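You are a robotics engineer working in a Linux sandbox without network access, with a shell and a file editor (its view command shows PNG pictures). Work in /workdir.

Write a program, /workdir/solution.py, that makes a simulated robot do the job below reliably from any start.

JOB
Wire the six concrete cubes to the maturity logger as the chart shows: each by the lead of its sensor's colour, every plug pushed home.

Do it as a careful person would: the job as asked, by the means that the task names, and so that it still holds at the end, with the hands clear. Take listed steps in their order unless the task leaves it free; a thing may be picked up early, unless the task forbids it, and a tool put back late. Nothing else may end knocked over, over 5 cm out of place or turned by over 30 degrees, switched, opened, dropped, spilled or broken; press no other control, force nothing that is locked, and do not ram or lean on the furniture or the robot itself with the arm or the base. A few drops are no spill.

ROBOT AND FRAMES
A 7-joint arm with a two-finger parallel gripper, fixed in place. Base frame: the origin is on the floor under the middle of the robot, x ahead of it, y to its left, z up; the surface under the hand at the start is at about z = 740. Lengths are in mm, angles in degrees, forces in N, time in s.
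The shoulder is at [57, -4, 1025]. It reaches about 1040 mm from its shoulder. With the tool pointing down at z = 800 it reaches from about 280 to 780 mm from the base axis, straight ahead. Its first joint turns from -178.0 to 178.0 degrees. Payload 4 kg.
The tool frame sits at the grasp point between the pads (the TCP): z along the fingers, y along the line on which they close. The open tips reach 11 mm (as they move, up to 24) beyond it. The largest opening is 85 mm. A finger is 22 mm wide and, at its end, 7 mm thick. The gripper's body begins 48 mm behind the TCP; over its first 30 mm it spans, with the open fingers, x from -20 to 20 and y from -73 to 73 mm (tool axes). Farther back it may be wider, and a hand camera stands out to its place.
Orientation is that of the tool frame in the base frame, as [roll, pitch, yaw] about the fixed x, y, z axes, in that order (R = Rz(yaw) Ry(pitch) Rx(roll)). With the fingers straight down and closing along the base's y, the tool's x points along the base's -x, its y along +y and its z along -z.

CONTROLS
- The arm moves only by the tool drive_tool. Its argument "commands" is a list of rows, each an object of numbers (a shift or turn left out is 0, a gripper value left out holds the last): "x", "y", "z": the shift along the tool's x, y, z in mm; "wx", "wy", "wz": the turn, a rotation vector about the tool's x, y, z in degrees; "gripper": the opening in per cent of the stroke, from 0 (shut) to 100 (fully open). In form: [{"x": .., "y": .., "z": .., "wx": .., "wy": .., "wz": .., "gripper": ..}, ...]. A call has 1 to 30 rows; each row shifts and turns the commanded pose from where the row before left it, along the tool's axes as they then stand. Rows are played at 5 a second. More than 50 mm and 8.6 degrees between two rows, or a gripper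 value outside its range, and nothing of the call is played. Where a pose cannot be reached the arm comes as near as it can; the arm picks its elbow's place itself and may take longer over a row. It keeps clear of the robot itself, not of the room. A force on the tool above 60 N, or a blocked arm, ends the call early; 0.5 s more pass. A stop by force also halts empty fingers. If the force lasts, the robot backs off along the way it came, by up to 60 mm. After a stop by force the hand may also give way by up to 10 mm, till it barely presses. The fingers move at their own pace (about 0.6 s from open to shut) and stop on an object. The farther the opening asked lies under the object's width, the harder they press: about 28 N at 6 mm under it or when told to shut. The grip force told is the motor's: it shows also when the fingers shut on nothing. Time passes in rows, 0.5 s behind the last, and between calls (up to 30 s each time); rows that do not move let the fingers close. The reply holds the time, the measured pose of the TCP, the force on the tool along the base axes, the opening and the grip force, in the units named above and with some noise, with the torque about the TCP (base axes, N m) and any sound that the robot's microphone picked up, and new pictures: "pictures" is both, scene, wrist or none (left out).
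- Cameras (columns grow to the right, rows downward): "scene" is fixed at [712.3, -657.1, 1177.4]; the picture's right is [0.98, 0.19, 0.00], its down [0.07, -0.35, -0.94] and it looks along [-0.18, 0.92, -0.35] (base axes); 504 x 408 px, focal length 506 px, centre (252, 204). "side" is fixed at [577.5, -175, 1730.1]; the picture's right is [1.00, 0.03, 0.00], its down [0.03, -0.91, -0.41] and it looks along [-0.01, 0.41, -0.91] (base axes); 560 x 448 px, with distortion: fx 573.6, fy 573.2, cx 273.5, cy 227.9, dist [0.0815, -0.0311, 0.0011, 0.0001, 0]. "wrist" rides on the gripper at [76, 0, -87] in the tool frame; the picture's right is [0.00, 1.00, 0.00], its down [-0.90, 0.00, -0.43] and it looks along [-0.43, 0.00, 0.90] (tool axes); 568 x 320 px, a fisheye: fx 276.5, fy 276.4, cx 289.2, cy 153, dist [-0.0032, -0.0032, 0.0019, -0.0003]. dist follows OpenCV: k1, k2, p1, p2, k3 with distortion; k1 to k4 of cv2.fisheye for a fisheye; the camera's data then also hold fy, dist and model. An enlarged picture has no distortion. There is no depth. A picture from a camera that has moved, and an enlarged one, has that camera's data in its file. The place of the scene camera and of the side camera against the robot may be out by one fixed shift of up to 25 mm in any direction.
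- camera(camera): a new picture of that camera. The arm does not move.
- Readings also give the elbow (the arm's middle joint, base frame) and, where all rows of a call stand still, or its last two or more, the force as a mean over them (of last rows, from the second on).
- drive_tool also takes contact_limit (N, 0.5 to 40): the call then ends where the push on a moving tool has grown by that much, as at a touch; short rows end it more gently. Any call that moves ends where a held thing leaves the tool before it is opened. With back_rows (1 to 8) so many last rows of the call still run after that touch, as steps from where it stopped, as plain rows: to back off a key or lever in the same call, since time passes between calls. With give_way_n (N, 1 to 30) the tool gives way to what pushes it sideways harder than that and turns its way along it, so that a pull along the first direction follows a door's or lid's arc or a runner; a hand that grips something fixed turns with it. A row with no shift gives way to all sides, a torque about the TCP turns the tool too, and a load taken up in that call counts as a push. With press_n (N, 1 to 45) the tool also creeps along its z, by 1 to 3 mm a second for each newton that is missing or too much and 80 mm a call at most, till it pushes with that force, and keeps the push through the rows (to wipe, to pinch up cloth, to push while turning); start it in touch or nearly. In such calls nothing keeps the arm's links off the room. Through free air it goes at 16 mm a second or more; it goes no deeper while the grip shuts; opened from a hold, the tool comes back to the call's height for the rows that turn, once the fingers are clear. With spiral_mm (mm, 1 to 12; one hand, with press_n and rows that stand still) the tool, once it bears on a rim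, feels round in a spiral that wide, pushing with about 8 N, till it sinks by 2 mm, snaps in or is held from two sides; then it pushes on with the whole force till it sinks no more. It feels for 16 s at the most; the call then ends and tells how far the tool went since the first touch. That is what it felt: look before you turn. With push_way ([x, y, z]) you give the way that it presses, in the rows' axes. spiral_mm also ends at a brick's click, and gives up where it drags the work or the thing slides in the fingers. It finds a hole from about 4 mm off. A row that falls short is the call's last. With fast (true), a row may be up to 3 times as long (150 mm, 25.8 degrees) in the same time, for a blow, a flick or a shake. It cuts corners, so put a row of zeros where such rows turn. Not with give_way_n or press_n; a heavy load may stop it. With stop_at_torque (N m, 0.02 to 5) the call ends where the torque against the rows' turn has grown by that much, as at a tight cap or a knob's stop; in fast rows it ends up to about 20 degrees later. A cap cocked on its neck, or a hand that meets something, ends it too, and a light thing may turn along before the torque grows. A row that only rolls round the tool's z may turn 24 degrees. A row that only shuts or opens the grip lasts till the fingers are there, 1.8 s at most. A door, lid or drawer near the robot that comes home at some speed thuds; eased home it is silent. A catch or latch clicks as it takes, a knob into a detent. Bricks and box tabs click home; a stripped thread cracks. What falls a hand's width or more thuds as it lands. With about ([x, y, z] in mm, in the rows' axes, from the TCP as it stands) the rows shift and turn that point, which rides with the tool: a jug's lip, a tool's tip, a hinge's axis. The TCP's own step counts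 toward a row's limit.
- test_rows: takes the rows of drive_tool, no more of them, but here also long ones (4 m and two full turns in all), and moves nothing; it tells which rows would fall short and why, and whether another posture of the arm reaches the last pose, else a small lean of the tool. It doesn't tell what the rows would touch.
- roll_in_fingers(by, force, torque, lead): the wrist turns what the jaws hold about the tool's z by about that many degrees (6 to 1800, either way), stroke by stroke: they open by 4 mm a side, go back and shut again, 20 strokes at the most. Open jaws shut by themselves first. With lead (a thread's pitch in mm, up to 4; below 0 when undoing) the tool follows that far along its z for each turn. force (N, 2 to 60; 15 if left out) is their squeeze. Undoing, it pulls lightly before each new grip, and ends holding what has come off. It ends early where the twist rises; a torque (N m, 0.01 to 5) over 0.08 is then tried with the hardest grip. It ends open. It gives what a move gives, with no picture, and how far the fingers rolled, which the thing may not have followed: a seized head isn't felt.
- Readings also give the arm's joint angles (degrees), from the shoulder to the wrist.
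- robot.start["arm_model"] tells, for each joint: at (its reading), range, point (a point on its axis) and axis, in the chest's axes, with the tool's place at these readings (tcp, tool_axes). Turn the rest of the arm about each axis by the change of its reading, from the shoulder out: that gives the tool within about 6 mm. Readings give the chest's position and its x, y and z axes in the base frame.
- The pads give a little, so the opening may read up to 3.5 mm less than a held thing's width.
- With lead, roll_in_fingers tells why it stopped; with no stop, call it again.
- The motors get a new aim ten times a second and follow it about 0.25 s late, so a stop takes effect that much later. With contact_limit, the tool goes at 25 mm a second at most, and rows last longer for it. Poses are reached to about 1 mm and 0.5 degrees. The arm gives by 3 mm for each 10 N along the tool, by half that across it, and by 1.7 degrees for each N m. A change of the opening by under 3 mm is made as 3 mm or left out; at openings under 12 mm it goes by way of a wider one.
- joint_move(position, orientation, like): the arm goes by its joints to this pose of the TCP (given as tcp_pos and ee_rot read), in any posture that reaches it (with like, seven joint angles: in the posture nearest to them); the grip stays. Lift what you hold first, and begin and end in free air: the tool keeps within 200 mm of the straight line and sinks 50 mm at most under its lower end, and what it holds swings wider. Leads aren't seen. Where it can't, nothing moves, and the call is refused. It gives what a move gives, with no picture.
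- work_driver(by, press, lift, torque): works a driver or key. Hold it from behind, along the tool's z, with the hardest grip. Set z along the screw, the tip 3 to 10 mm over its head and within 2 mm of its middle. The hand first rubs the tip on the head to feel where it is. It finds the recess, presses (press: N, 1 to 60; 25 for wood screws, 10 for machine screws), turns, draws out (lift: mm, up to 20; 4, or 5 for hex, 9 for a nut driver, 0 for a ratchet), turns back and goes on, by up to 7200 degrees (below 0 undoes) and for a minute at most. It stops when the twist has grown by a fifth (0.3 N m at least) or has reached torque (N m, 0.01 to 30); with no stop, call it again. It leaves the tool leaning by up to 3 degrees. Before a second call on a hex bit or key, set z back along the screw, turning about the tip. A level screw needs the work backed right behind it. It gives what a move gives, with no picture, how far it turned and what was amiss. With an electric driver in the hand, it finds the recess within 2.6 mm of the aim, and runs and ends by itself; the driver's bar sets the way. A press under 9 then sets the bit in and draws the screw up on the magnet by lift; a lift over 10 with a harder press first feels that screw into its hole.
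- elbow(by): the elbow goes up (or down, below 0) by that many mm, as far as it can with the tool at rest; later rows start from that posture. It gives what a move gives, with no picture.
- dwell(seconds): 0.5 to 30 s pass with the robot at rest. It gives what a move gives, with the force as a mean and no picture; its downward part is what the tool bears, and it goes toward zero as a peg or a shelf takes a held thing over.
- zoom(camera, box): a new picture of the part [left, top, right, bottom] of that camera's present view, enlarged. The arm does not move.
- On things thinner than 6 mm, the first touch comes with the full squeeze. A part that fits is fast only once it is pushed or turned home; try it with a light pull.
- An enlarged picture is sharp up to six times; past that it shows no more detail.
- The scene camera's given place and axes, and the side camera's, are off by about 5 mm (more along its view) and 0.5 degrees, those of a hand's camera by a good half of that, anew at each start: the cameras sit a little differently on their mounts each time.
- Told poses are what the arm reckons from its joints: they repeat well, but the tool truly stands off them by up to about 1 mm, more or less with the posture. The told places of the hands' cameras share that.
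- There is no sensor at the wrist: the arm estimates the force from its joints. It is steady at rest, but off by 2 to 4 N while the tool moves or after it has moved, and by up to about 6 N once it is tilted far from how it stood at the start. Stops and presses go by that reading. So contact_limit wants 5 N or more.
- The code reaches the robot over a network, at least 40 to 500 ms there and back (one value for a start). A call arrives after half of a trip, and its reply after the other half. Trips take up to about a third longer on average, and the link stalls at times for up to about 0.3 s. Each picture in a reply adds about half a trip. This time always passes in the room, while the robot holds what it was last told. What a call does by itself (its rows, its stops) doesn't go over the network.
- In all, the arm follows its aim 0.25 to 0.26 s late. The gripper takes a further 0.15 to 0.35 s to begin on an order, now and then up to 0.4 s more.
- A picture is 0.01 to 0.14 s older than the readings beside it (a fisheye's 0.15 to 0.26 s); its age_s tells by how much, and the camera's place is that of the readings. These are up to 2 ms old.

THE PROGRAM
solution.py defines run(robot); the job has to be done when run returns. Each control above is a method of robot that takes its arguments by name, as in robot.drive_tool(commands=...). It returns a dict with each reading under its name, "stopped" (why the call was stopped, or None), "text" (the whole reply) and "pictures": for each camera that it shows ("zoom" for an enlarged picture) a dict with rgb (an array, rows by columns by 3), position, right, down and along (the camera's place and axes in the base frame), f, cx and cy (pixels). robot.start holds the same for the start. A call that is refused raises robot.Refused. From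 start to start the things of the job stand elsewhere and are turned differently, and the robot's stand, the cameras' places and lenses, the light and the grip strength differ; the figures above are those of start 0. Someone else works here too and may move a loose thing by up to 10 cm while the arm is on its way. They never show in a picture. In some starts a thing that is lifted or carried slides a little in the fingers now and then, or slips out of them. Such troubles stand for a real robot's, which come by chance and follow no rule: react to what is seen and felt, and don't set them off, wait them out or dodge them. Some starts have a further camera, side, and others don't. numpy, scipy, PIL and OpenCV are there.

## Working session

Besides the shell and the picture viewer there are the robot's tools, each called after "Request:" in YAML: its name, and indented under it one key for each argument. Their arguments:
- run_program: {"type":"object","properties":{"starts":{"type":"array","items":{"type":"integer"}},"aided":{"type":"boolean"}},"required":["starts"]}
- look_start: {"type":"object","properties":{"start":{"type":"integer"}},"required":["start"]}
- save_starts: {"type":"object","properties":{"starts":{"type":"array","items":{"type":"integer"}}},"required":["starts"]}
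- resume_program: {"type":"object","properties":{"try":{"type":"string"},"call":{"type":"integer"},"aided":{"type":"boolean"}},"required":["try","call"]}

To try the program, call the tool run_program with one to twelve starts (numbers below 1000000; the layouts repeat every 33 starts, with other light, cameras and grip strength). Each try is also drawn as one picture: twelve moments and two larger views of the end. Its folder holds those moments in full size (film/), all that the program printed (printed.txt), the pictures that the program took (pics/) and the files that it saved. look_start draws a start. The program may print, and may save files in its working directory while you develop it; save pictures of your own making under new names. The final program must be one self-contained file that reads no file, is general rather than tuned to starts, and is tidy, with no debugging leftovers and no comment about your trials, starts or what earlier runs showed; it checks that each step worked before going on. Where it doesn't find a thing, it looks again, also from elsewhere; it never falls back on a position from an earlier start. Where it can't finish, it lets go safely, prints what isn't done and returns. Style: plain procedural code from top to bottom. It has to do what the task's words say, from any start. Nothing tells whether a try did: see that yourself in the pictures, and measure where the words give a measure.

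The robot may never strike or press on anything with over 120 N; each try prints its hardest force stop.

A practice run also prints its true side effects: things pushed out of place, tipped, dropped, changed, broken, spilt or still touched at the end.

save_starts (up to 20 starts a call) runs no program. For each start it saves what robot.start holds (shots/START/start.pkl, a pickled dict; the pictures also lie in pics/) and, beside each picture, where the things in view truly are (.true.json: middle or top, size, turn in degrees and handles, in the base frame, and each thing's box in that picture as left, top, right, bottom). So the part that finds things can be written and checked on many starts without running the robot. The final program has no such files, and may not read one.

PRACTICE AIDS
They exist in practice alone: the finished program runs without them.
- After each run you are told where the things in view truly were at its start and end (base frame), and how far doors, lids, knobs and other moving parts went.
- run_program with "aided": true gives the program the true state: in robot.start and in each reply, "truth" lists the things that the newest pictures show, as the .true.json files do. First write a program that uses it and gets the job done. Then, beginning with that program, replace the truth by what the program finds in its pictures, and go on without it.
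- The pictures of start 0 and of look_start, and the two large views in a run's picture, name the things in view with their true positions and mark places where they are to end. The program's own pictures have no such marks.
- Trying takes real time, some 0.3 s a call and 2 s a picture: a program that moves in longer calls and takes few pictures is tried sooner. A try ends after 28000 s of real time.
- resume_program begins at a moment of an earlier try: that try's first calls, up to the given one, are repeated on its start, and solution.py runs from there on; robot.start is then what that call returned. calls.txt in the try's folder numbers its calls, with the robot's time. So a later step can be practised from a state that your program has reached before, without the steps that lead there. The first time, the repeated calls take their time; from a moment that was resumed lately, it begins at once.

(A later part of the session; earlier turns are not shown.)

```bash
cd /workdir; cat dev/p7*.py
```

```text
# ---------------------------------------------------------------- taking a plug

def clutter_map(picture, centre, half, own=None):
    """A map of where leads lie on the bench, leaving out one plug's own outline."""
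    grid = top_grid(np.array([*centre[:2], BENCH_Z + 3]), half, 1.0)
    shares = {name: sample(picture, grid, share) for name, share in shares_of(picture).items()}
    unseen = np.isnan(shares.pop("black"))
    disc = cv2.getStructuringElement(cv2.MORPH_ELLIPSE, (17, 17))
    shares["white"] = cv2.morphologyEx(np.nan_to_num(shares["white"]), cv2.MORPH_TOPHAT, disc)
    taken = np.nan_to_num(np.max(list(shares.values()), 0)) > 0.5
    taken = cv2.morphologyEx(taken.astype(np.uint8), cv2.MORPH_OPEN, np.ones((2, 2))) > 0
    if own is not None:
        shown = at_height(picture, project(picture, own["place"]), BENCH_Z + 3)
        along, across = np.moveaxis((grid - shown) @ level(np.array([own["heading"], own["heading"] + 90])).T, -1, 0)
        taken &= (np.abs(along) > 30) | (np.abs(across) > PLUG_RADIUS + 2)
    gaps = cv2.distanceTransform((~taken & ~unseen).astype(np.uint8), cv2.DIST_L2, 5)
    return {"corner": grid[0, 0], "gaps": gaps}


def gaps_at(clutter, points):
    """How far points are from the nearest lead."""
    index = np.round((points[..., :2] - clutter["corner"][:2]) * [1, -1]).astype(int)
    inside = ((index >= 0) & (index < len(clutter["gaps"]))).all(-1)
    index = np.clip(index, 0, len(clutter["gaps"]) - 1)
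    return clutter["gaps"][index[..., 1], index[..., 0]] * inside


def pad_corners(opening):
    return np.array([(x, y, PAD_END) for x in (-PAD_HALF, PAD_HALF) for y in (-opening / 2 - 6, opening / 2 + 6)])


def grasp_poses(place, facing, tilt, roll, opening):
    """Poses with the pads' lower ends round a place and just touching the bench."""
    facing, tilt, roll = np.broadcast_arrays(facing, tilt, roll)
    pinch = np.stack([-8 * np.clip(tilt / 25, -1, 1), 0 * tilt, 0 * tilt + PAD_END - 4], -1)
    poses = pose_with(pinch, place, facing, tilt, roll)
    poses[..., 2] += BENCH_Z - in_base(poses, pad_corners(opening))[..., 2].min(-1)
    return poses


def crowding(clutter, poses, opening):
    """The share of the fingers' way down and inwards that runs over a lead."""
    along, across = combinations(np.arange(-10, 11, 4), np.arange(7, opening / 2 + 8, 2.5))
    ways = level(poses[:, 3:4] + [0, 90])
    middles = in_base(poses, pad_corners(0))
    weights = np.exp(-(middles[..., 2:] - middles[..., 2:].min(1, keepdims=True)) / 8)
    middles = (middles * weights).sum(1) / weights.sum(1)
    points = middles[:, None] + np.c_[np.r_[along, along], np.r_[across, -across]] @ ways
    return (gaps_at(clutter, points) < 1).mean(1)


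def reachable(job, poses, spare):
    """Which poses the arm can take and also come down to from above."""
    return spare_at(job, poses, [0, HOVER]).max(1) > spare


def habit(job, poses):
    """A cost that favours the grasp over which the hand already stands, and shuns those like one that failed."""
    cost = 12.0 * (miss(job, shifted(poses, UP * HOVER)) > 70)
    for failed in job["failed"]:
        apart = np.linalg.norm(poses[:, :3] - failed[:3], axis=1) + 0.4 * np.abs(wrap(poses[:, 3:] - failed[3:])).sum(1)
        cost += 4 * np.maximum(20 - apart, 0)
    return cost


def plugging_grasp(job, plug, clutter):
    """The grasp from behind in which a plug can be pushed home, if there is reach and room for it."""
    turn, behind = combinations([0, -8, 8, -16, 16], [9, 7.5, 11])
    poses = grasp_poses(plug["place"] - behind[:, None] * level(plug["heading"]), plug["heading"] + turn, PICK_TILT, 0, OPENING)
    crowd, room = crowding(clutter, poses, OPENING), hand_room(job, poses, OPENING)
    good = reachable(job, poses, 3) & (room > 4) & (crowd < 0.04)
    cost = np.abs(turn) + 2 * np.abs(behind - 9) + 300 * crowd + np.maximum(12 - room, 0) + habit(job, poses)
    good &= cost < 60
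    if not good.any():
        return None
    return {"pose": poses[good][cost[good].argmin()], "opening": OPENING, "plugging": True, "cost": cost[good].min(), "height": 1.2}


def fetching_grasp(job, plug, clutter):
    """Any grasp in which a plug can be moved to a better place; held upright, the pads can stay above the leads beside it."""
    best = None
    for opening, turns in ((18, [0]), (OPENING, [0, -10, 10]), (32, [-20, 20, -30, 30]), (40, [-40, 40])):
        turn, about, tilt, roll, behind = combinations(turns, [0, 180], np.arange(-30, 56, 10), np.arange(-21, 22, 7), [9, 3, -4, -9])
        poses = grasp_poses(plug["place"] - behind[:, None] * level(plug["heading"]),
                            plug["heading"] + turn + about, tilt, roll, opening)
        cost = 50 + 0.02 * turn ** 2 + 0.12 * roll ** 2 + 0.1 * np.abs(tilt - 15) + 0.3 * np.abs(behind - 3) + 4 * (opening < OPENING)
        cost += 15 * (about > 0)
        good = reachable(job, poses, 3)
        poses, cost, upright = poses[good], cost[good], ((np.abs(tilt) <= 10) & (roll == 0))[good]
        if good.any():
            room, crowd = hand_room(job, poses, opening), crowding(clutter, poses, opening)
            cost += np.where(upright, 70, 200) * crowd + 2 * np.maximum(12 - room, 0) + 1000 * (room < 3) + habit(job, poses)
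            pick = cost.argmin()
            if cost[pick] < (best["cost"] if best else 1000):
                best = {"pose": poses[pick], "opening": opening, "plugging": False, "cost": cost[pick],
                        "height": 3.6 if upright[pick] and crowd[pick] > 0.02 else 1.2}
    return best


def grasp_for(job, plug, picture):
    clutter = clutter_map(picture, plug["place"], 50, plug)
    return plug["score"] > 0.55 and plugging_grasp(job, plug, clutter) or fetching_grasp(job, plug, clutter)


def hidden(job, picture, place):
    """Whether something that stands on the bench is between the camera and a place."""
    line = np.linspace(place, picture["position"], 80)
    return room_for(line, 0.0, job["obstacles"].values()) < 0


def loose_plugs(job, picture, colour, near, half, least):
    """The plugs of a colour on the bench round a place, leaving out faint ones next to clear ones or found wrong before."""
    plugs = [plug for plug in plugs_in(picture, colour, np.array([*near[:2], PLUG_Z]), half)
             if plug["score"] > least and not hidden(job, picture, plug["place"])
             and (plug["score"] > 0.7 or all(np.linalg.norm(plug["place"] - place) > 15 for place in job["mistaken"]))]
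    return [plug for plug in plugs if plug["score"] > plugs[0]["score"] - 0.35]


def overview(job, view):
    along, away, distance = view[:3]
    place = from_bench(job, [along, away, PLUG_Z])
    picture = look_at(job, place, distance, 0.62 * distance)
    if view == SEARCH_VIEWS[0]:
        job["clutter"] = clutter_map(picture, place, 260)
    return picture, place, 0.7 * distance


def choose_plug(job, colour):
    """A loose plug of a colour and a grasp for it; of two, the one more hemmed in, as the other will be pulled about."""
    for view in SEARCH_VIEWS:
        picture, place, half = overview(job, view)
        plugs = loose_plugs(job, picture, colour, place, half, view[3])[:2]
        for plug in sorted(plugs, key=lambda plug: room_for(plug["place"][None], 0.0, job["obstacles"].values())):
            grasp = grasp_for(job, plug, picture)
            log(job, colour, [(round(p["score"], 2), to_bench(job, p["place"])[:2].round().tolist(), round(wrap(p["heading"] - job["angle"]))) for p in plugs], grasp and (round(grasp["cost"]), np.round(wrap(grasp["pose"][3:] - [plug["heading"], 0, 0])).tolist()))  # DEV
            if grasp:
                return plug, grasp
    return None, None


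def held_as(plug, pose):
    """A plug's middle and pin in the tool's frame once the fingers have shut on it at a pose."""
    axes = hand_axes(pose)
    along = np.cross([0, 1, 0], UP @ axes)
    along *= np.sign(along @ (level(plug["heading"]) @ axes)) / np.linalg.norm(along)
    return {"colour": plug["colour"], "middle": (plug["place"] - pose[:3]) @ axes * [1, 0, 1], "pin": along, "pose": pose}


def come_over(job, plug, grasp, hole):
    """Bring the open fingers over a plug and look again from there, till the grasp stands."""
    for _ in range(4):
        hover = shifted(grasp["pose"], UP * HOVER)
        later_costs = carrying_costs(job, held_as(plug, grasp["pose"]), hole) if grasp["plugging"] else 0.0
        set_fingers(job, max([OPENING] + [wide for wide in (36, 48, 60) if hand_room(job, hover, wide)[0] > 10]))
        if not travel(job, hover, onward=HOVER, later_costs=later_costs):
            job["failed"].append(grasp["pose"])
            break
        picture = close_up(job, plug["place"], 65)
        plugs = loose_plugs(job, picture, plug["colour"], plug["place"], 60, 0.36)
        log(job, " near", [(round(p["score"], 2), (p["place"] - plug["place"]).round(1)[:2].tolist(), round(wrap(p["heading"] - plug["heading"]))) for p in plugs])  # DEV
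        if not plugs:
            job["mistaken"].append(plug["place"])
            job["failed"].append(grasp["pose"])
            break
        plug, planned = min(plugs, key=lambda other: np.linalg.norm(other["place"] - plug["place"])), grasp
        grasp = grasp_for(job, plug, picture)
        if not grasp:
            break
        if miss(job, shifted(grasp["pose"], UP * HOVER)) < 70 and grasp["plugging"] <= planned["plugging"]:
            return plug, grasp
    return None, None


def take(job, plug, grasp):
    """Lower the fingers round a plug and pick it up. Tells how it is held, or None."""
    if go(job, shifted(grasp["pose"], UP * HOVER), opening=grasp["opening"]):
        go(job, shifted(grasp["pose"], UP * 16), step=20)
    return pick_up(job, plug, grasp)


def pick_up(job, plug, grasp):
    """Feel for the bench with the fingers round a plug, shut them and lift it. Tells how it is held, or None."""
    pose = grasp["pose"]
    if not job["reading"]["stopped"]:
        go(job, shifted(pose, UP * -3), step=2.5, contact_limit=6)
    touch, width = present_pose(job)[2] - pose[2], 0.0
    if touch < 8:
        go(job, shifted(pose, UP * (touch + (grasp["height"] if touch < 2.2 else 0.3))))
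        width = set_fingers(job, 0)
    log(job, " take", grasp["plugging"], "touch", touch, "width", width, "miss", miss(job, pose), "up", grasp["height"])  # DEV
    if not 9 < width < 26:
        job["failed"].append(pose)
        if plug["score"] < 0.7:
            job["mistaken"].append(plug["place"])
        let_go(job, grasp["opening"], UP * HOVER)
        return None
    held = dict(held_as(plug, present_pose(job)), firm=grasp["plugging"] and touch < 2.2 and width < 13.5)
    go(job, shifted(present_pose(job), UP * 35), step=15)
    if held["firm"] and holding(job):
        picture = close_up(job, in_base(present_pose(job), [held["middle"]])[0], 45)
        seen = grip_seen(picture, present_pose(job), held)
        log(job, " grip", held["fit"])  # DEV
        if np.linalg.norm(seen["middle"] - held["middle"]) > 7:
            held = dict(seen, firm=False)
    return held if holding(job) else None


def let_go(job, opening, away):
    set_fingers(job, opening)
    go(job, shifted(present_pose(job), away), step=15)


def free_spot(job, held, anchor):
    """The pose in which to lay a held plug down so that it can be taken from behind, and how it will then lie."""
    taken = held["pose"]
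    place, way = in_base(taken, [held["middle"]])[0], heading(hand_axes(taken) @ held["pin"])
    along, away, turn = combinations(np.arange(-260, 261, 20), np.arange(90, 291, 20), np.arange(-180, 180, 15))
    spots = from_bench(job, np.c_[along, away, 0 * turn + PLUG_Z])
    poses = pose_with(held["middle"], spots, taken[3] + turn, taken[4], taken[5])
    poses[:, 2] = taken[2]
    cost = 0.08 * np.linalg.norm(spots - place, axis=1) + 0.2 * np.abs(turn)
    gaps = gaps_at(job["clutter"], spots[:, None] + np.array([-25, -9, 5, 22])[:, None] * level(way + turn)[:, None])
    cost += 3 * np.maximum([15, 32, 25, 15] - gaps, 0).sum(1)
    if anchor is not None:
        cost += np.maximum(np.linalg.norm(spots - anchor, axis=1) - 350, 0)
    cheap = np.argsort(cost)[:3000]
    poses, spots, ways, cost = poses[cheap], spots[cheap], way + turn[cheap], cost[cheap]
    later = [grasp_poses(spots - 9 * level(ways), ways + off, PICK_TILT, 0, OPENING) for off in (0, -12, 12)]
    cost += 1000 * (spare_at(job, poses, [0, HOVER]).max(1) < 3) + 500 * ~reachable(job, later[0], 8)
    cost += sum(20 * ~reachable(job, grasps, 5) for grasps in later[1:])
    cheap = np.argsort(cost)[:600]
    cost = cost[cheap] + 20 * np.maximum(15 - hand_room(job, poses[cheap], 32), 0)
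    cost += sum(weight * np.maximum(15 - hand_room(job, grasps[cheap], OPENING), 0) for weight, grasps in zip((10, 1, 1), later))
    best = cheap[cost.argmin()]
    log(job, " spot", to_bench(job, spots[best])[:2], "turn", wrap(ways[best] - way), "cost", cost.min())  # DEV
    return poses[best], {"colour": held["colour"], "score": 1.0, "place": spots[best], "heading": ways[best]}


def swing_back(pose, plug):
    """The poses through which the hand swings round a lying plug, from one grasp to the grasp from behind."""
    parts = np.linspace(0.2, 1, 5)
    return grasp_poses(plug["place"] - 8 * level(plug["heading"]), plug["heading"],
                       pose[4] + parts * (PICK_TILT - pose[4]), pose[5] * (1 - parts), LOOSE_OPENING)


def lay_down(job, held, anchor, hole, may_swing):
    """Carry a held plug to a free spot, for a better grip. Tells how it is then held, or else how it should lie.

    Where the hand can swing round to the grasp from behind, the fingers only loosen, so that the lead can't turn the plug away.
    """
    pose, plug = free_spot(job, held, anchor)
    swing, later_costs = swing_back(pose, plug), 0.0
    spare = spare_along(job, [pose, *swing[2::2], shifted(swing[-1], UP * 35)])[0]
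    can_swing = may_swing and held["pin"][0] > 0 and spare.max() > 2 and hand_room(job, swing, LOOSE_OPENING).min() > 4
    if can_swing:
        later_costs = carrying_costs(job, held_as(plug, swing[-1]), hole) / 2 + 400 * (spare < 2) + 3 * np.maximum(8 - spare, 0)
    there = travel(job, shifted(pose, UP * 15), 800, 15, later_costs) and holding(job)
    if holding(job):
        now = present_pose(job)
        go(job, shifted(now, UP * (pose[2] + 0.5 - now[2])), step=4, contact_limit=8)
    log(job, " laid", there, miss(job, pose), job["reading"]["gripper_width"], "swing", can_swing)  # DEV
    if there and can_swing:
        set_fingers(job, LOOSE_OPENING)
        go(job, *shifted(swing, UP * 3), step=6)
        return pick_up(job, plug, {"pose": swing[-1], "opening": OPENING, "plugging": True, "height": 1.2}), None
    let_go(job, 28, UP * HOVER)
    return None, plug if there else None
```

```bash
cd /workdir; cat dev/p8*.py
```

```text
# ---------------------------------------------------------------- plugging in

def socket_place(job, colour, end):
    if end == "sensor":
        return job["sensors"][colour]
    return socket_places(from_bench(job, [0, 0, LOGGER_TOP]), job["angle"])[job["channels"][colour] - 1]


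def upright_at(held, hole, facing):
    """The poses with a held plug upright and its tip at a hole."""
    return pose_with(held["middle"] + PIN_TIP * held["pin"], hole, facing, -np.degrees(np.arctan2(held["pin"][0], held["pin"][2])))


def plugging_pose(job, held, hole):
    """The pose in which to put a held plug into a hole, with the hand on the side away from the leads if it can be."""
    facing = job["angle"] + np.arange(-180, 180, 5.0)
    poses = upright_at(held, hole, facing)
    spare = spare_at(job, poses, [-16, 30]).max(1)
    lowest = shifted(poses, UP * -14)
    room = hand_room(job, lowest, 18)
    cost = 0.2 * np.abs(wrap(facing - heading(hole - from_bench(job, [0, 600, 0])))) + habit(job, poses)
    cost += 2 * np.maximum(7 - spare, 0) + 2 * np.maximum(8 - room, 0) + 1000 * ((spare < 1.5) | (room < -1))
    cost += np.clip(5 - hand_room(job, lowest, 18, job["stems"].values()), 0, 15)
    return poses[cost.argmin()]


def carrying_costs(job, held, hole):
    """For each posture of the arm at a grasp, how much harder than from the best it is to carry the plug to a hole."""
    over_hole, lifted = shifted(plugging_pose(job, held, hole), UP * 30), shifted(held["pose"], UP * 35)
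    spare = spare_at(job, over_hole, [0, -45])[0]
    start_costs = np.maximum(14 - spare, 0) + 200 * np.maximum(2 - spare, 0)
    costs, _ = ways_to(job, over_hole, postures(job, over_hole)[0][0], start_costs, lifted, True, CARRY_HEIGHT, 35)
    return np.minimum(2 * (costs - costs.min()), 300)


def feel_for_hole(job, pose, pokes):
    """Set the pin down at one point after another round a pose till it sinks in; True if it did."""
    for along, across in pokes:
        aim, now = shifted(pose, along * level(pose[3]) + across * level(pose[3] + 90)), present_pose(job)
        go(job, shifted(now, UP * max(pose[2] + 3 - now[2], 2)), shifted(aim, UP * 4), step=12)
        go(job, shifted(aim, UP * -16), step=1.6, contact_limit=12)
        depth = pose[2] - present_pose(job)[2]
        log(job, " poke", along, across, "depth", depth, job["reading"]["gripper_width"])  # DEV
        if (along, across) == (0, 0) or depth > 5.8: close_up(job, in_base(pose, [[10, 0, 25]])[0], 40)  # DEV
        if not holding(job):
            break
        if depth > 5.8:
            return True
    return False


def set_in(job, held, end, blind):
    """Carry a held plug to its socket and stand it in the hole; 'blind' allows that where the hole doesn't show.

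    Tells the pose in which the fingers can then push on the plug's shoulder, or None.
    """
    hole = socket_place(job, held["colour"], end)
    pose = plugging_pose(job, held, hole)
    if not travel(job, shifted(pose, UP * 30), CARRY_HEIGHT, 45):
        log(job, " CARRY FAILED", job["reading"]["gripper_width"])  # DEV
        job["failed"].append(pose)
        return None
    for pokes in (POKES[:7], POKES):
        if not holding(job):
            break
        picture = close_up(job, hole + 35 * UP, 58)
        before = held  # DEV
        held = grip_seen(picture, present_pose(job), held)
        seen, match = hole_near(picture, hole, 4 if end == "logger" else 15)
        log(job, " hole", "facing", wrap(pose[3] - job["angle"]), match, (seen - hole) @ level(np.array([pose[3], pose[3] + 90])).T, "fit", before["fit"])  # DEV
        job["held"] = held  # DEV
        if match > 0.7 + 0.012 * np.linalg.norm(seen - hole):
            hole = seen
        elif not blind:
            break
        pose = upright_at(held, hole, pose[3])
        if go(job, shifted(pose, UP * 18)) and feel_for_hole(job, pose, pokes):
            now = present_pose(job)
            shoulder = in_base(now, [held["middle"] + BARREL_BACK * held["pin"]])[0]
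            return pose_with(PAD_CORNER, shoulder + 3 * UP, now[3], np.clip(now[4], -50, -30))
        go(job, shifted(pose, UP * 30), step=10)
    return None


def bear_down(job, clicks):
    """Push straight down harder and harder till a click is heard, seat the plug with one more push and ease off.

    A plug jams under a small sideways force and topples if the hand follows it far, so the hand gives way only a little.
    """
    pose = present_pose(job)
    ways = np.array([-UP, -level(pose[3]), -level(pose[3] + 90)])
    at_rest = np.array(note(job, job["robot"].dwell(seconds=0.5))["wrist_force"])

    def push_with(wanted, most):
        moved = ways @ (in_base(present_pose(job), [PAD_CORNER]) - in_base(pose, [PAD_CORNER]))[0]
        step = GIVE * (wanted + ways @ (job["reading"]["wrist_force"] - at_rest))
        step[1:] = np.clip(moved[1:] + step[1:], -1.5, 1.5) - moved[1:]
        step = np.clip(step, [-25, -3, -3], [most, 3, 3])
        shift = (step - [0, 0.1 * step[0], 0]) @ ways @ hand_axes(pose) / 3
        note(job, job["robot"].drive_tool(commands=[dict(zip("xyz", map(float, shift)))] * 3 + [{"x": 0.0}] * 3))
        log(job, "  bear", wanted, step, -ways @ (job["reading"]["wrist_force"] - at_rest), -ways @ (in_base(present_pose(job), [PAD_CORNER]) - in_base(pose, [PAD_CORNER]))[0], job["reading"]["gripper_width"], job["clicks"] - clicks, job["reading"]["stopped"] or "")  # DEV

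    for wanted in PUSHES:
        if job["clicks"] > clicks or job["reading"]["stopped"] or present_pose(job)[2] < pose[2] - 18:
            break
        push_with(wanted, 10)
    if job["clicks"] > clicks:
        push_with((26, 0, 0), 10)
    push_with((3, 0, 0), 0)


def push_home(job, pose, clicks):
    """Shut the fingers on the boot of a plug that stands in its socket and push it home. Tells whether they met it."""
    met, misses = False, 0
    for _ in range(4):
        set_fingers(job, 19)
        for _ in range(3):
            if miss(job, pose) > 2:
                go(job, pose, step=10)
        width = set_fingers(job, 0)
        log(job, " boot", width, (present_pose(job) - pose)[:3])  # DEV
        if width > 9:
            pose = shifted(pose, UP * 3)
        elif width > 2:
            met = True
            bear_down(job, clicks)
        else:
            met, misses, pose = False, misses + 1, shifted(pose, UP * -2.5)
        log(job, " push", width, "click", job["clicks"] - clicks)  # DEV
        close_up(job, in_base(pose, [PAD_CORNER])[0] - 13 * UP, 40)  # DEV
        if met and job["clicks"] > clicks or misses == 2:
            break
    return met


def note_plug(job, colour, end, stands):
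    """Add or remove the obstacles that a plug in a socket and its lead make."""
    hole = socket_place(job, colour, end)
    for kind, size in (("obstacles", [11, 11, 38]), ("stems", [8, 8, 90]), ("cables", [70, 70, 80])):
        job[kind].pop((colour, end, "plug"), None)
        if stands:
            job[kind][colour, end, "plug"] = block(hole + UP * size[2] / 2, job["angle"], size)


def hole_open(picture, hole):
    return hole_near(picture, hole, 6)[1] > 0.8


def finish_plug(job, colour, end, clicks):
    """Push a standing plug home and draw the hand back; it no longer counts as standing if it clicked or is gone."""
    pose, hole = job["standing"][colour, end], socket_place(job, colour, end)
    away = -45 * hand_axes(pose)[:, 2]
    if miss(job, pose) > 40:
        set_fingers(job, 30)
        if not travel(job, shifted(pose, away), onward=35):
            return
    met = push_home(job, pose, clicks)
    let_go(job, 20, away)
    if job["clicks"] > clicks:
        job["plugged"].add((colour, end))
    elif met and not hole_open(close_up(job, hole + 15 * UP, 50), hole):
        note_plug(job, colour, end, True)
        return
    del job["standing"][colour, end]
    note_plug(job, colour, end, job["clicks"] > clicks)


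def stand_plug(job, colour, end):
    """Find a loose plug of a colour and stand it in its socket, trying again where a step fails.

    Tells the pose in which to push on it, or None, and the count of clicks before it went in.
    """
    other = "sensor" if end == "logger" else "logger"
    anchor = socket_place(job, colour, other) if (colour, other, "plug") in job["obstacles"] else None
    held, laid, blind, in_doubt = None, None, end == "logger", False
    for _ in range(12):
        hole, clicks = socket_place(job, colour, end), job["clicks"]
        if held and held["firm"]:
            pose = set_in(job, held, end, blind)
            if pose is not None:
                return pose, clicks
            held = dict(held, firm=False) if holding(job) else None
            in_doubt = not blind
        elif held:
            held, laid = lay_down(job, held, anchor, hole, may_swing=not in_doubt)
        else:
            if in_doubt:
                find_cube_again(job, colour)
                blind, in_doubt = True, False
            if laid:
                pose = grasp_poses(laid["place"] - 9 * level(laid["heading"]), laid["heading"], PICK_TILT, 0, OPENING)
                plug, grasp, laid = laid, {"pose": pose, "plugging": True}, None
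            else:
                plug, grasp = choose_plug(job, colour)
                if not plug:
                    break
            plug, grasp = come_over(job, plug, grasp, hole)
            held = plug and take(job, plug, grasp)
    if held:
        lay_down(job, held, anchor, hole, may_swing=False)
    return None, job["clicks"]


def connect(job, colour, end):
    """Put a plug of a colour into the logger or the sensor and push it home."""
    job.update(failed=[], mistaken=[])
    log(job, "==", colour, end)  # DEV
    for _ in range(3):
        clicks = job["clicks"]
        if (colour, end) not in job["standing"]:
            pose, clicks = stand_plug(job, colour, end)
            if pose is None:
                return
            job["standing"][colour, end] = pose
        finish_plug(job, colour, end, clicks)
        if (colour, end) in job["plugged"] or (colour, end) in job["standing"]:
            return


def nearest_first(job):
    """The colours by how far behind the row their plugs lie, so that no finished lead comes to lie on a loose one."""
    picture, place, half = overview(job, SEARCH_VIEWS[0])
    aways = {colour: [to_bench(job, plug["place"])[1] for plug in loose_plugs(job, picture, colour, place, half, 0.5)]
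             for colour in COLOURS}
    return sorted(COLOURS, key=lambda colour: np.mean(aways[colour] or [1000]))


def inspect(job):
    """Look along the row and strike every socket whose hole shows off the list of those that are done."""
    for along in (-315, 0, 315):
        picture = look_at(job, from_bench(job, [along, 20, CUBE_TOP]), 340, 200, 15)
        for colour, end in sorted(job["plugged"]):
            hole = socket_place(job, colour, end)
            if abs(to_bench(job, hole)[0] - along) < 180 and hole_open(picture, hole):
                log(job, "DOUBT", colour, end)  # DEV
                if hole_open(look_at(job, hole, 220, 50, 35, job["angle"] + 90), hole):
                    log(job, "OPEN", colour, end)  # DEV
                    job["plugged"].remove((colour, end))
                    note_plug(job, colour, end, False)
        log(job, "moved", moved_cubes(job, picture, along))  # DEV


def run(robot):
    job = {"robot": robot, "reading": robot.start, "arm": arm_sizes(robot.start), "camera error": np.zeros(6), "clicks": 0,
           "obstacles": {}, "walls": [POST], "cables": {}, "stems": {}, "sensors": {}, "standing": {}, "plugged": set(),
           "failed": [], "mistaken": []}
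    job["lens"] = lens_in_tool(job)
    for step, thing in ((find_logger, "logger"), (find_cubes, "six cubes"), (find_chart, "chart")):
        if not step(job):
            print(f"Nothing is wired: the {thing} could not be made out.")
            return
    job["first"] = dict(job["sensors"])  # DEV
    for along in (-250, 250): look_at(job, from_bench(job, [along, 200, BENCH_Z]), 370, 210, 0, job["angle"] + 90)  # DEV
    return  # DEV
    ends = left = [(colour, end) for colour in nearest_first(job) for end in ("logger", "sensor")]
    for _ in range(2):
        for colour, end in left:
            connect(job, colour, end)
        inspect(job)
        left = [item for item in ends if item not in job["plugged"]]
        if not left:
            break
    for colour, end in left:
        print(f"Not done: the {colour} lead is not home in its {end}.")
    print("plugged", len(job["plugged"]), "t", job["reading"]["t"])  # DEV
```

Request:
run_program:
  starts: [12,14,16,17,20,21,22,23,24,25,26,27]

```text
start 12: the program ran to its end; ended at 113 s after 55 calls; force stops 0; side effects: none; picture: runs/019_start12/film.png
truly, at the start (base frame, mm): green probe lead middle [571.0, -163.0, 742.0]; green probe plug middle [539.0, -338.0, 746.0], turned 175.0 degrees; green probe plug middle [574.0, -338.0, 746.0], turned -5.0 degrees; red probe lead middle [557.0, -679.0, 743.0]; red probe plug middle [561.0, -510.0, 746.0], turned 171.0 degrees; red probe plug middle [596.0, -500.0, 746.0], turned 173.0 degrees; white probe lead middle [432.0, -58.0, 742.0]; white probe plug middle [428.0, -236.0, 746.0], turned -160.0 degrees; white probe plug middle [462.0, -224.0, 746.0], turned 20.0 degrees; blue probe lead middle [421.0, -546.0, 742.0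]; blue probe plug middle [416.0, -368.0, 746.0], turned 156.0 degrees; blue probe plug middle [448.0, -382.0, 746.0], turned 156.0 degrees; yellow probe lead middle [615.0, -41.0, 743.0]; yellow probe plug middle [569.0, -211.0, 746.0], turned -2.0 degrees; yellow probe plug middle [603.0, -217.0, 746.0], turned -10.0 degrees; purple probe lead middle [513.0, -584.0, 743.0]
truly, at the end (base frame, mm): green probe lead middle [571.0, -163.0, 742.0]; green probe plug middle [539.0, -338.0, 746.0], turned 175.0 degrees; green probe plug middle [574.0, -338.0, 746.0], turned -5.0 degrees; red probe lead middle [557.0, -679.0, 743.0]; red probe plug middle [561.0, -510.0, 746.0], turned 171.0 degrees; red probe plug middle [596.0, -500.0, 746.0], turned 173.0 degrees; white probe lead middle [432.0, -58.0, 742.0]; white probe plug middle [428.0, -236.0, 746.0], turned -160.0 degrees; white probe plug middle [462.0, -224.0, 746.0], turned 20.0 degrees; blue probe lead middle [421.0, -546.0, 742.0]; blue probe plug middle [416.0, -368.0, 746.0], turned 156.0 degrees; blue probe plug middle [448.0, -382.0, 746.0], turned 156.0 degrees; yellow probe lead middle [615.0, -41.0, 743.0]; yellow probe plug middle [569.0, -211.0, 746.0], turned -2.0 degrees; yellow probe plug middle [603.0, -217.0, 746.0], turned -10.0 degrees; purple probe lead middle [513.0, -584.0, 743.0]

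start 14: the program ran to its end; ended at 108 s after 53 calls; force stops 0; side effects: none; picture: runs/019_start14/film.png
truly, at the start (base frame, mm): green probe lead middle [553.0, 71.0, 743.0]; green probe plug middle [535.0, -110.0, 746.0], turned -179.0 degrees; green probe plug middle [571.0, -98.0, 746.0], turned 0.0 degrees; red probe lead middle [656.0, -354.0, 742.0]; red probe plug middle [532.0, -228.0, 746.0], turned 39.0 degrees; red probe plug middle [560.0, -206.0, 746.0], turned 39.0 degrees; white probe lead middle [478.0, 54.0, 742.0]; white probe plug middle [454.0, -121.0, 746.0], turned 178.0 degrees; white probe plug middle [489.0, -122.0, 746.0], turned -2.0 degrees; blue probe lead middle [476.0, -518.0, 742.0]; blue probe plug middle [450.0, -341.0, 746.0], turned 169.0 degrees; blue probe plug middle [484.0, -348.0, 746.0], turned 169.0 degrees; yellow probe lead middle [616.0, -12.0, 744.0]; yellow probe plug middle [629.0, -187.0, 746.0], turned -167.0 degrees; yellow probe plug middle [664.0, -183.0, 746.0], turned -168.0 degrees; purple probe lead middle [664.0, -479.0, 742.0]
truly, at the end (base frame, mm): green probe lead middle [553.0, 71.0, 743.0]; green probe plug middle [535.0, -110.0, 746.0], turned -179.0 degrees; green probe plug middle [571.0, -98.0, 746.0], turned 0.0 degrees; red probe lead middle [656.0, -354.0, 742.0]; red probe plug middle [532.0, -228.0, 746.0], turned 39.0 degrees; red probe plug middle [560.0, -206.0, 746.0], turned 39.0 degrees; white probe lead middle [478.0, 54.0, 742.0]; white probe plug middle [454.0, -121.0, 746.0], turned 178.0 degrees; white probe plug middle [489.0, -122.0, 746.0], turned -2.0 degrees; blue probe lead middle [476.0, -518.0, 742.0]; blue probe plug middle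 [450.0, -341.0, 746.0], turned 169.0 degrees; blue probe plug middle [484.0, -348.0, 746.0], turned 169.0 degrees; yellow probe lead middle [616.0, -12.0, 744.0]; yellow probe plug middle [629.0, -187.0, 746.0], turned -167.0 degrees; yellow probe plug middle [664.0, -183.0, 746.0], turned -168.0 degrees; purple probe lead middle [664.0, -479.0, 742.0]

start 16: the program ran to its end; ended at 118 s after 53 calls; force stops 0; side effects: none; picture: runs/019_start16/film.png
truly, at the start (base frame, mm): green probe lead middle [514.0, 365.0, 742.0]; green probe plug middle [673.0, 284.0, 746.0], turned 68.0 degrees; green probe plug middle [683.0, 316.0, 746.0], turned 67.0 degrees; red probe lead middle [904.0, 94.0, 743.0]; red probe plug middle [805.0, 238.0, 746.0], turned -145.0 degrees; red probe plug middle [832.0, 256.0, 746.0], turned -144.0 degrees; white probe lead middle [427.0, 430.0, 746.0]; white probe plug middle [524.0, 285.0, 746.0], turned 42.0 degrees; white probe plug middle [546.0, 303.0, 746.0], turned 44.0 degrees; blue probe lead middle [721.0, 93.0, 742.0]; blue probe plug middle [591.0, 216.0, 746.0], turned -155.0 degrees; blue probe plug middle [623.0, 230.0, 746.0], turned -156.0 degrees; yellow probe lead middle [534.0, 527.0, 742.0]; yellow probe plug middle [611.0, 368.0, 746.0], turned 32.0 degrees; yellow probe plug middle [641.0, 386.0, 746.0], turned 31.0 degrees; purple probe lead middle [897.0, 124.0, 744.0]
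truly, at the end (base frame, mm): green probe lead middle [514.0, 365.0, 742.0]; green probe plug middle [673.0, 284.0, 746.0], turned 68.0 degrees; green probe plug middle [683.0, 316.0, 746.0], turned 67.0 degrees; red probe lead middle [904.0, 94.0, 743.0]; red probe plug middle [805.0, 238.0, 746.0], turned -145.0 degrees; red probe plug middle [832.0, 256.0, 746.0], turned -144.0 degrees; white probe lead middle [427.0, 430.0, 746.0]; white probe plug middle [524.0, 285.0, 746.0], turned 42.0 degrees; white probe plug middle [546.0, 303.0, 746.0], turned 44.0 degrees; blue probe lead middle [721.0, 93.0, 742.0]; blue probe plug middle [591.0, 216.0, 746.0], turned -155.0 degrees; blue probe plug middle [623.0, 230.0, 746.0], turned -156.0 degrees; yellow probe lead middle [534.0, 527.0, 742.0]; yellow probe plug middle [611.0, 368.0, 746.0], turned 32.0 degrees; yellow probe plug middle [641.0, 386.0, 746.0], turned 31.0 degrees; purple probe lead middle [897.0, 124.0, 744.0]

start 17: the program ran to its end; ended at 129 s after 56 calls; force stops 0; side effects: none; picture: runs/019_start17/film.png
truly, at the start (base frame, mm): green probe lead middle [468.0, 617.0, 743.0]; green probe plug middle [517.0, 445.0, 746.0], turned -158.0 degrees; green probe plug middle [548.0, 463.0, 746.0], turned -156.0 degrees; red probe lead middle [878.0, 230.0, 742.0]; red probe plug middle [742.0, 334.0, 746.0], turned 60.0 degrees; red probe plug middle [760.0, 364.0, 746.0], turned 60.0 degrees; white probe lead middle [504.0, 436.0, 742.0]; white probe plug middle [627.0, 327.0, 746.0], turned -147.0 degrees; white probe plug middle [657.0, 346.0, 746.0], turned 33.0 degrees; blue probe lead middle [838.0, 47.0, 742.0]; blue probe plug middle [701.0,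 162.0, 746.0], turned -153.0 degrees; blue probe plug middle [732.0, 178.0, 746.0], turned 28.0 degrees; yellow probe lead middle [515.0, 644.0, 743.0]; yellow probe plug middle [595.0, 488.0, 746.0], turned 29.0 degrees; yellow probe plug middle [627.0, 506.0, 746.0], turned 34.0 degrees; purple probe lead middle [808.0, 163.0, 742.0]
truly, at the end (base frame, mm): green probe lead middle [468.0, 617.0, 743.0]; green probe plug middle [517.0, 445.0, 746.0], turned -158.0 degrees; green probe plug middle [548.0, 463.0, 746.0], turned -156.0 degrees; red probe lead middle [878.0, 230.0, 742.0]; red probe plug middle [742.0, 334.0, 746.0], turned 60.0 degrees; red probe plug middle [760.0, 364.0, 746.0], turned 60.0 degrees; white probe lead middle [504.0, 436.0, 742.0]; white probe plug middle [627.0, 327.0, 746.0], turned -147.0 degrees; white probe plug middle [657.0, 346.0, 746.0], turned 33.0 degrees; blue probe lead middle [838.0, 47.0, 742.0]; blue probe plug middle [701.0, 162.0, 746.0], turned -153.0 degrees; blue probe plug middle [732.0, 178.0, 746.0], turned 28.0 degrees; yellow probe lead middle [515.0, 644.0, 743.0]; yellow probe plug middle [595.0, 488.0, 746.0], turned 29.0 degrees; yellow probe plug middle [627.0, 506.0, 746.0], turned 34.0 degrees; purple probe lead middle [808.0, 163.0, 742.0]

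start 20: the program ran to its end; ended at 121 s after 53 calls; force stops 0; side effects: none; picture: runs/019_start20/film.png
truly, at the start (base frame, mm): green probe lead middle [470.0, 389.0, 742.0]; green probe plug middle [581.0, 252.0, 746.0], turned -135.0 degrees; green probe plug middle [606.0, 277.0, 746.0], turned 45.0 degrees; red probe lead middle [837.0, -20.0, 745.0]; red probe plug middle [789.0, 149.0, 746.0], turned 16.0 degrees; red probe plug middle [825.0, 155.0, 746.0], turned -178.0 degrees; white probe lead middle [448.0, 294.0, 742.0]; white probe plug middle [564.0, 159.0, 746.0], turned -113.0 degrees; white probe plug middle [578.0, 192.0, 746.0], turned 67.0 degrees; blue probe lead middle [805.0, -79.0, 743.0]; blue probe plug middle [670.0, 52.0, 746.0], turned -135.0 degrees; blue probe plug middle [710.0, 52.0, 746.0], turned 39.0 degrees; yellow probe lead middle [619.0, 378.0, 742.0]; yellow probe plug middle [708.0, 224.0, 746.0], turned 36.0 degrees; yellow probe plug middle [736.0, 245.0, 746.0], turned 36.0 degrees; purple probe lead middle [894.0, -22.0, 743.0]
truly, at the end (base frame, mm): green probe lead middle [470.0, 389.0, 742.0]; green probe plug middle [581.0, 252.0, 746.0], turned -135.0 degrees; green probe plug middle [606.0, 277.0, 746.0], turned 45.0 degrees; red probe lead middle [837.0, -20.0, 745.0]; red probe plug middle [789.0, 149.0, 746.0], turned 16.0 degrees; red probe plug middle [825.0, 155.0, 746.0], turned -178.0 degrees; white probe lead middle [448.0, 294.0, 742.0]; white probe plug middle [564.0, 159.0, 746.0], turned -113.0 degrees; white probe plug middle [578.0, 192.0, 746.0], turned 67.0 degrees; blue probe lead middle [805.0, -79.0, 743.0]; blue probe plug middle [670.0,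 52.0, 746.0], turned -135.0 degrees; blue probe plug middle [710.0, 52.0, 746.0], turned 39.0 degrees; yellow probe lead middle [619.0, 378.0, 742.0]; yellow probe plug middle [708.0, 224.0, 746.0], turned 36.0 degrees; yellow probe plug middle [736.0, 245.0, 746.0], turned 36.0 degrees; purple probe lead middle [894.0, -22.0, 743.0]

start 21: the program ran to its end; ended at 139 s after 57 calls; force stops 0; side effects: none; picture: runs/019_start21/film.png
truly, at the start (base frame, mm): green probe lead middle [572.0, 365.0, 742.0]; green probe plug middle [657.0, 210.0, 746.0], turned -144.0 degrees; green probe plug middle [686.0, 231.0, 746.0], turned 36.0 degrees; red probe lead middle [924.0, 100.0, 742.0]; red probe plug middle [787.0, 212.0, 746.0], turned 45.0 degrees; red probe plug middle [812.0, 237.0, 746.0], turned 45.0 degrees; white probe lead middle [459.0, 460.0, 742.0]; white probe plug middle [498.0, 288.0, 746.0], turned -162.0 degrees; white probe plug middle [532.0, 299.0, 746.0], turned -161.0 degrees; blue probe lead middle [823.0, -15.0, 742.0]; blue probe plug middle [686.0, 99.0, 746.0], turned -154.0 degrees; blue probe plug middle [717.0, 114.0, 746.0], turned -154.0 degrees; yellow probe lead middle [589.0, 437.0, 742.0]; yellow probe plug middle [689.0, 291.0, 746.0], turned 40.0 degrees; yellow probe plug middle [716.0, 314.0, 746.0], turned 40.0 degrees; purple probe lead middle [942.0, 17.0, 742.0]
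truly, at the end (base frame, mm): green probe lead middle [572.0, 365.0, 742.0]; green probe plug middle [657.0, 210.0, 746.0], turned -144.0 degrees; green probe plug middle [686.0, 231.0, 746.0], turned 36.0 degrees; red probe lead middle [924.0, 100.0, 742.0]; red probe plug middle [787.0, 212.0, 746.0], turned 45.0 degrees; red probe plug middle [812.0, 237.0, 746.0], turned 45.0 degrees; white probe lead middle [459.0, 460.0, 742.0]; white probe plug middle [498.0, 288.0, 746.0], turned -162.0 degrees; white probe plug middle [532.0, 299.0, 746.0], turned -161.0 degrees; blue probe lead middle [823.0, -15.0, 742.0]; blue probe plug middle [686.0, 99.0, 746.0], turned -154.0 degrees; blue probe plug middle [717.0, 114.0, 746.0], turned -154.0 degrees; yellow probe lead middle [589.0, 437.0, 742.0]; yellow probe plug middle [689.0, 291.0, 746.0], turned 40.0 degrees; yellow probe plug middle [716.0, 314.0, 746.0], turned 40.0 degrees; purple probe lead middle [942.0, 17.0, 742.0]

start 22: the program ran to its end; ended at 111 s after 52 calls; force stops 0; side effects: none; picture: runs/019_start22/film.png
truly, at the start (base frame, mm): green probe lead middle [530.0, -110.0, 742.0]; green probe plug middle [509.0, -286.0, 746.0], turned -156.0 degrees; green probe plug middle [542.0, -272.0, 746.0], turned 24.0 degrees; red probe lead middle [671.0, -436.0, 742.0]; red probe plug middle [620.0, -272.0, 746.0], turned 22.0 degrees; red probe plug middle [651.0, -260.0, 746.0], turned 22.0 degrees; white probe lead middle [477.0, -38.0, 742.0]; white probe plug middle [459.0, -215.0, 746.0], turned -166.0 degrees; white probe plug middle [494.0, -207.0, 746.0], turned 14.0 degrees; blue probe lead middle [470.0, -555.0, 742.0]; blue probe plug middle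 [467.0, -378.0, 746.0], turned 175.0 degrees; blue probe plug middle [502.0, -381.0, 746.0], turned 175.0 degrees; yellow probe lead middle [727.0, 59.0, 742.0]; yellow probe plug middle [611.0, -74.0, 746.0], turned -35.0 degrees; yellow probe plug middle [639.0, -94.0, 746.0], turned -35.0 degrees; purple probe lead middle [610.0, -573.0, 742.0]
truly, at the end (base frame, mm): green probe lead middle [530.0, -110.0, 742.0]; green probe plug middle [509.0, -286.0, 746.0], turned -156.0 degrees; green probe plug middle [542.0, -272.0, 746.0], turned 24.0 degrees; red probe lead middle [671.0, -436.0, 742.0]; red probe plug middle [620.0, -272.0, 746.0], turned 22.0 degrees; red probe plug middle [651.0, -260.0, 746.0], turned 22.0 degrees; white probe lead middle [477.0, -38.0, 742.0]; white probe plug middle [459.0, -215.0, 746.0], turned -166.0 degrees; white probe plug middle [494.0, -207.0, 746.0], turned 14.0 degrees; blue probe lead middle [470.0, -555.0, 742.0]; blue probe plug middle [467.0, -378.0, 746.0], turned 175.0 degrees; blue probe plug middle [502.0, -381.0, 746.0], turned 175.0 degrees; yellow probe lead middle [727.0, 59.0, 742.0]; yellow probe plug middle [611.0, -74.0, 746.0], turned -35.0 degrees; yellow probe plug middle [639.0, -94.0, 746.0], turned -35.0 degrees; purple probe lead middle [610.0, -573.0, 742.0]

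start 23: the program ran to its end; ended at 134 s after 55 calls; force stops 0; side effects: none; picture: runs/019_start23/film.png
truly, at the start (base frame, mm): green probe lead middle [540.0, 454.0, 744.0]; green probe plug middle [604.0, 294.0, 746.0], turned -154.0 degrees; green probe plug middle [637.0, 310.0, 746.0], turned 26.0 degrees; red probe lead middle [808.0, 26.0, 744.0]; red probe plug middle [741.0, 179.0, 746.0], turned -165.0 degrees; red probe plug middle [769.0, 206.0, 746.0], turned -157.0 degrees; white probe lead middle [430.0, 341.0, 742.0]; white probe plug middle [545.0, 207.0, 746.0], turned -134.0 degrees; white probe plug middle [569.0, 232.0, 746.0], turned 46.0 degrees; blue probe lead middle [745.0, -44.0, 743.0]; blue probe plug middle [599.0, 59.0, 746.0], turned 48.0 degrees; blue probe plug middle [625.0, 82.0, 746.0], turned 48.0 degrees; yellow probe lead middle [360.0, 496.0, 742.0]; yellow probe plug middle [521.0, 425.0, 746.0], turned 72.0 degrees; yellow probe plug middle [532.0, 458.0, 746.0], turned 72.0 degrees; purple probe lead middle [797.0, 31.0, 744.0]
truly, at the end (base frame, mm): green probe lead middle [540.0, 454.0, 744.0]; green probe plug middle [604.0, 294.0, 746.0], turned -154.0 degrees; green probe plug middle [637.0, 310.0, 746.0], turned 26.0 degrees; red probe lead middle [808.0, 26.0, 744.0]; red probe plug middle [741.0, 179.0, 746.0], turned -165.0 degrees; red probe plug middle [769.0, 206.0, 746.0], turned -157.0 degrees; white probe lead middle [430.0, 341.0, 742.0]; white probe plug middle [545.0, 207.0, 746.0], turned -134.0 degrees; white probe plug middle [569.0, 232.0, 746.0], turned 46.0 degrees; blue probe lead middle [745.0, -44.0, 743.0]; blue probe plug middle [599.0, 59.0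, 746.0], turned 48.0 degrees; blue probe plug middle [625.0, 82.0, 746.0], turned 48.0 degrees; yellow probe lead middle [360.0, 496.0, 742.0]; yellow probe plug middle [521.0, 425.0, 746.0], turned 72.0 degrees; yellow probe plug middle [532.0, 458.0, 746.0], turned 72.0 degrees; purple probe lead middle [797.0, 31.0, 744.0]

start 24: the program ran to its end; ended at 130 s after 55 calls; force stops 0; side effects: none; picture: runs/019_start24/film.png
truly, at the start (base frame, mm): green probe lead middle [462.0, -74.0, 785.0]; green probe plug middle [518.0, -223.0, 746.0], turned -153.0 degrees; green probe plug middle [550.0, -206.0, 746.0], turned 27.0 degrees; red probe lead middle [698.0, -551.0, 742.0]; red probe plug middle [625.0, -390.0, 746.0], turned 19.0 degrees; red probe plug middle [658.0, -379.0, 746.0], turned 19.0 degrees; white probe lead middle [474.0, 64.0, 747.0]; white probe plug middle [469.0, -111.0, 746.0], turned 12.0 degrees; white probe plug middle [503.0, -104.0, 746.0], turned 12.0 degrees; blue probe lead middle [488.0, -492.0, 742.0]; blue probe plug middle [472.0, -316.0, 746.0], turned 179.0 degrees; blue probe plug middle [507.0, -317.0, 746.0], turned 179.0 degrees; yellow probe lead middle [530.0, 77.0, 742.0]; yellow probe plug middle [601.0, -85.0, 746.0], turned 29.0 degrees; yellow probe plug middle [631.0, -68.0, 746.0], turned 29.0 degrees; purple probe lead middle [714.0, -406.0, 742.0]
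truly, at the end (base frame, mm): green probe lead middle [462.0, -74.0, 785.0]; green probe plug middle [518.0, -223.0, 746.0], turned -153.0 degrees; green probe plug middle [550.0, -206.0, 746.0], turned 27.0 degrees; red probe lead middle [698.0, -551.0, 742.0]; red probe plug middle [625.0, -390.0, 746.0], turned 19.0 degrees; red probe plug middle [658.0, -379.0, 746.0], turned 19.0 degrees; white probe lead middle [474.0, 64.0, 747.0]; white probe plug middle [469.0, -111.0, 746.0], turned 12.0 degrees; white probe plug middle [503.0, -104.0, 746.0], turned 12.0 degrees; blue probe lead middle [488.0, -492.0, 742.0]; blue probe plug middle [472.0, -316.0, 746.0], turned 179.0 degrees; blue probe plug middle [507.0, -317.0, 746.0], turned 179.0 degrees; yellow probe lead middle [530.0, 77.0, 742.0]; yellow probe plug middle [601.0, -85.0, 746.0], turned 29.0 degrees; yellow probe plug middle [631.0, -68.0, 746.0], turned 29.0 degrees; purple probe lead middle [714.0, -406.0, 742.0]

start 25: the program ran to its end; ended at 145 s after 61 calls; force stops 0; side effects: none; picture: runs/019_start25/film.png
truly, at the start (base frame, mm): green probe lead middle [501.0, 420.0, 743.0]; green probe plug middle [622.0, 291.0, 746.0], turned -131.0 degrees; green probe plug middle [645.0, 320.0, 746.0], turned 49.0 degrees; red probe lead middle [889.0, 173.0, 742.0]; red probe plug middle [740.0, 269.0, 746.0], turned 51.0 degrees; red probe plug middle [762.0, 297.0, 746.0], turned 51.0 degrees; white probe lead middle [497.0, 510.0, 743.0]; white probe plug middle [543.0, 339.0, 746.0], turned -154.0 degrees; white probe plug middle [576.0, 352.0, 746.0], turned -34.0 degrees; blue probe lead middle [786.0, 36.0, 742.0]; blue probe plug middle [649.0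, 152.0, 746.0], turned -148.0 degrees; blue probe plug middle [679.0, 170.0, 746.0], turned 36.0 degrees; yellow probe lead middle [416.0, 567.0, 743.0]; yellow probe plug middle [559.0, 462.0, 746.0], turned 53.0 degrees; yellow probe plug middle [574.0, 492.0, 746.0], turned -125.0 degrees; purple probe lead middle [760.0, 144.0, 742.0]
truly, at the end (base frame, mm): green probe lead middle [501.0, 420.0, 743.0]; green probe plug middle [622.0, 291.0, 746.0], turned -131.0 degrees; green probe plug middle [645.0, 320.0, 746.0], turned 49.0 degrees; red probe lead middle [889.0, 173.0, 742.0]; red probe plug middle [740.0, 269.0, 746.0], turned 51.0 degrees; red probe plug middle [762.0, 297.0, 746.0], turned 51.0 degrees; white probe lead middle [497.0, 510.0, 743.0]; white probe plug middle [543.0, 339.0, 746.0], turned -154.0 degrees; white probe plug middle [576.0, 352.0, 746.0], turned -34.0 degrees; blue probe lead middle [786.0, 36.0, 742.0]; blue probe plug middle [649.0, 152.0, 746.0], turned -148.0 degrees; blue probe plug middle [679.0, 170.0, 746.0], turned 36.0 degrees; yellow probe lead middle [416.0, 567.0, 743.0]; yellow probe plug middle [559.0, 462.0, 746.0], turned 53.0 degrees; yellow probe plug middle [574.0, 492.0, 746.0], turned -125.0 degrees; purple probe lead middle [760.0, 144.0, 742.0]

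start 26: the program ran to its end; ended at 122 s after 55 calls; force stops 0; side effects: none; picture: runs/019_start26/film.png
truly, at the start (base frame, mm): green probe lead middle [590.0, -48.0, 743.0]; green probe plug middle [538.0, -215.0, 746.0], turned -6.0 degrees; green probe plug middle [571.0, -225.0, 746.0], turned -12.0 degrees; red probe lead middle [647.0, -501.0, 743.0]; red probe plug middle [628.0, -327.0, 746.0], turned -177.0 degrees; red probe plug middle [665.0, -323.0, 746.0], turned 179.0 degrees; white probe lead middle [484.0, 104.0, 742.0]; white probe plug middle [478.0, -74.0, 746.0], turned -164.0 degrees; white probe plug middle [513.0, -64.0, 746.0], turned 16.0 degrees; blue probe lead middle [478.0, -526.0, 742.0]; blue probe plug middle [461.0, -350.0, 746.0], turned 180.0 degrees; blue probe plug middle [496.0, -350.0, 746.0], turned 180.0 degrees; yellow probe lead middle [594.0, 91.0, 743.0]; yellow probe plug middle [616.0, -82.0, 746.0], turned 13.0 degrees; yellow probe plug middle [659.0, -77.0, 746.0], turned 16.0 degrees; purple probe lead middle [599.0, -528.0, 743.0]
truly, at the end (base frame, mm): green probe lead middle [590.0, -48.0, 743.0]; green probe plug middle [538.0, -215.0, 746.0], turned -6.0 degrees; green probe plug middle [571.0, -225.0, 746.0], turned -12.0 degrees; red probe lead middle [647.0, -501.0, 743.0]; red probe plug middle [628.0, -327.0, 746.0], turned -177.0 degrees; red probe plug middle [665.0, -323.0, 746.0], turned 179.0 degrees; white probe lead middle [484.0, 104.0, 742.0]; white probe plug middle [478.0, -74.0, 746.0], turned -164.0 degrees; white probe plug middle [513.0, -64.0, 746.0], turned 16.0 degrees; blue probe lead middle [478.0, -526.0, 742.0]; blue probe plug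 middle [461.0, -350.0, 746.0], turned 180.0 degrees; blue probe plug middle [496.0, -350.0, 746.0], turned 180.0 degrees; yellow probe lead middle [594.0, 91.0, 743.0]; yellow probe plug middle [616.0, -82.0, 746.0], turned 13.0 degrees; yellow probe plug middle [659.0, -77.0, 746.0], turned 16.0 degrees; purple probe lead middle [599.0, -528.0, 743.0]

start 27: the program ran to its end; ended at 120 s after 55 calls; force stops 0; side effects: none; picture: runs/019_start27/film.png
truly, at the start (base frame, mm): green probe lead middle [531.0, -158.0, 742.0]; green probe plug middle [479.0, -323.0, 746.0], turned -156.0 degrees; green probe plug middle [512.0, -309.0, 746.0], turned 24.0 degrees; red probe lead middle [624.0, -583.0, 742.0]; red probe plug middle [606.0, -407.0, 746.0], turned 0.0 degrees; red probe plug middle [641.0, -407.0, 746.0], turned 0.0 degrees; white probe lead middle [456.0, -49.0, 742.0]; white probe plug middle [466.0, -225.0, 746.0], turned -171.0 degrees; white probe plug middle [500.0, -220.0, 746.0], turned 9.0 degrees; blue probe lead middle [501.0, -578.0, 742.0]; blue probe plug middle [466.0, -404.0, 746.0], turned -175.0 degrees; blue probe plug middle [501.0, -401.0, 746.0], turned -175.0 degrees; yellow probe lead middle [636.0, -85.0, 742.0]; yellow probe plug middle [592.0, -244.0, 746.0], turned -31.0 degrees; yellow probe plug middle [622.0, -262.0, 746.0], turned -31.0 degrees; purple probe lead middle [560.0, -593.0, 742.0]
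truly, at the end (base frame, mm): green probe lead middle [531.0, -158.0, 742.0]; green probe plug middle [479.0, -323.0, 746.0], turned -156.0 degrees; green probe plug middle [512.0, -309.0, 746.0], turned 24.0 degrees; red probe lead middle [624.0, -583.0, 742.0]; red probe plug middle [606.0, -407.0, 746.0], turned 0.0 degrees; red probe plug middle [641.0, -407.0, 746.0], turned 0.0 degrees; white probe lead middle [456.0, -49.0, 742.0]; white probe plug middle [466.0, -225.0, 746.0], turned -171.0 degrees; white probe plug middle [500.0, -220.0, 746.0], turned 9.0 degrees; blue probe lead middle [501.0, -578.0, 742.0]; blue probe plug middle [466.0, -404.0, 746.0], turned -175.0 degrees; blue probe plug middle [501.0, -401.0, 746.0], turned -175.0 degrees; yellow probe lead middle [636.0, -85.0, 742.0]; yellow probe plug middle [592.0, -244.0, 746.0], turned -31.0 degrees; yellow probe plug middle [622.0, -262.0, 746.0], turned -31.0 degrees; purple probe lead middle [560.0, -593.0, 742.0]
```

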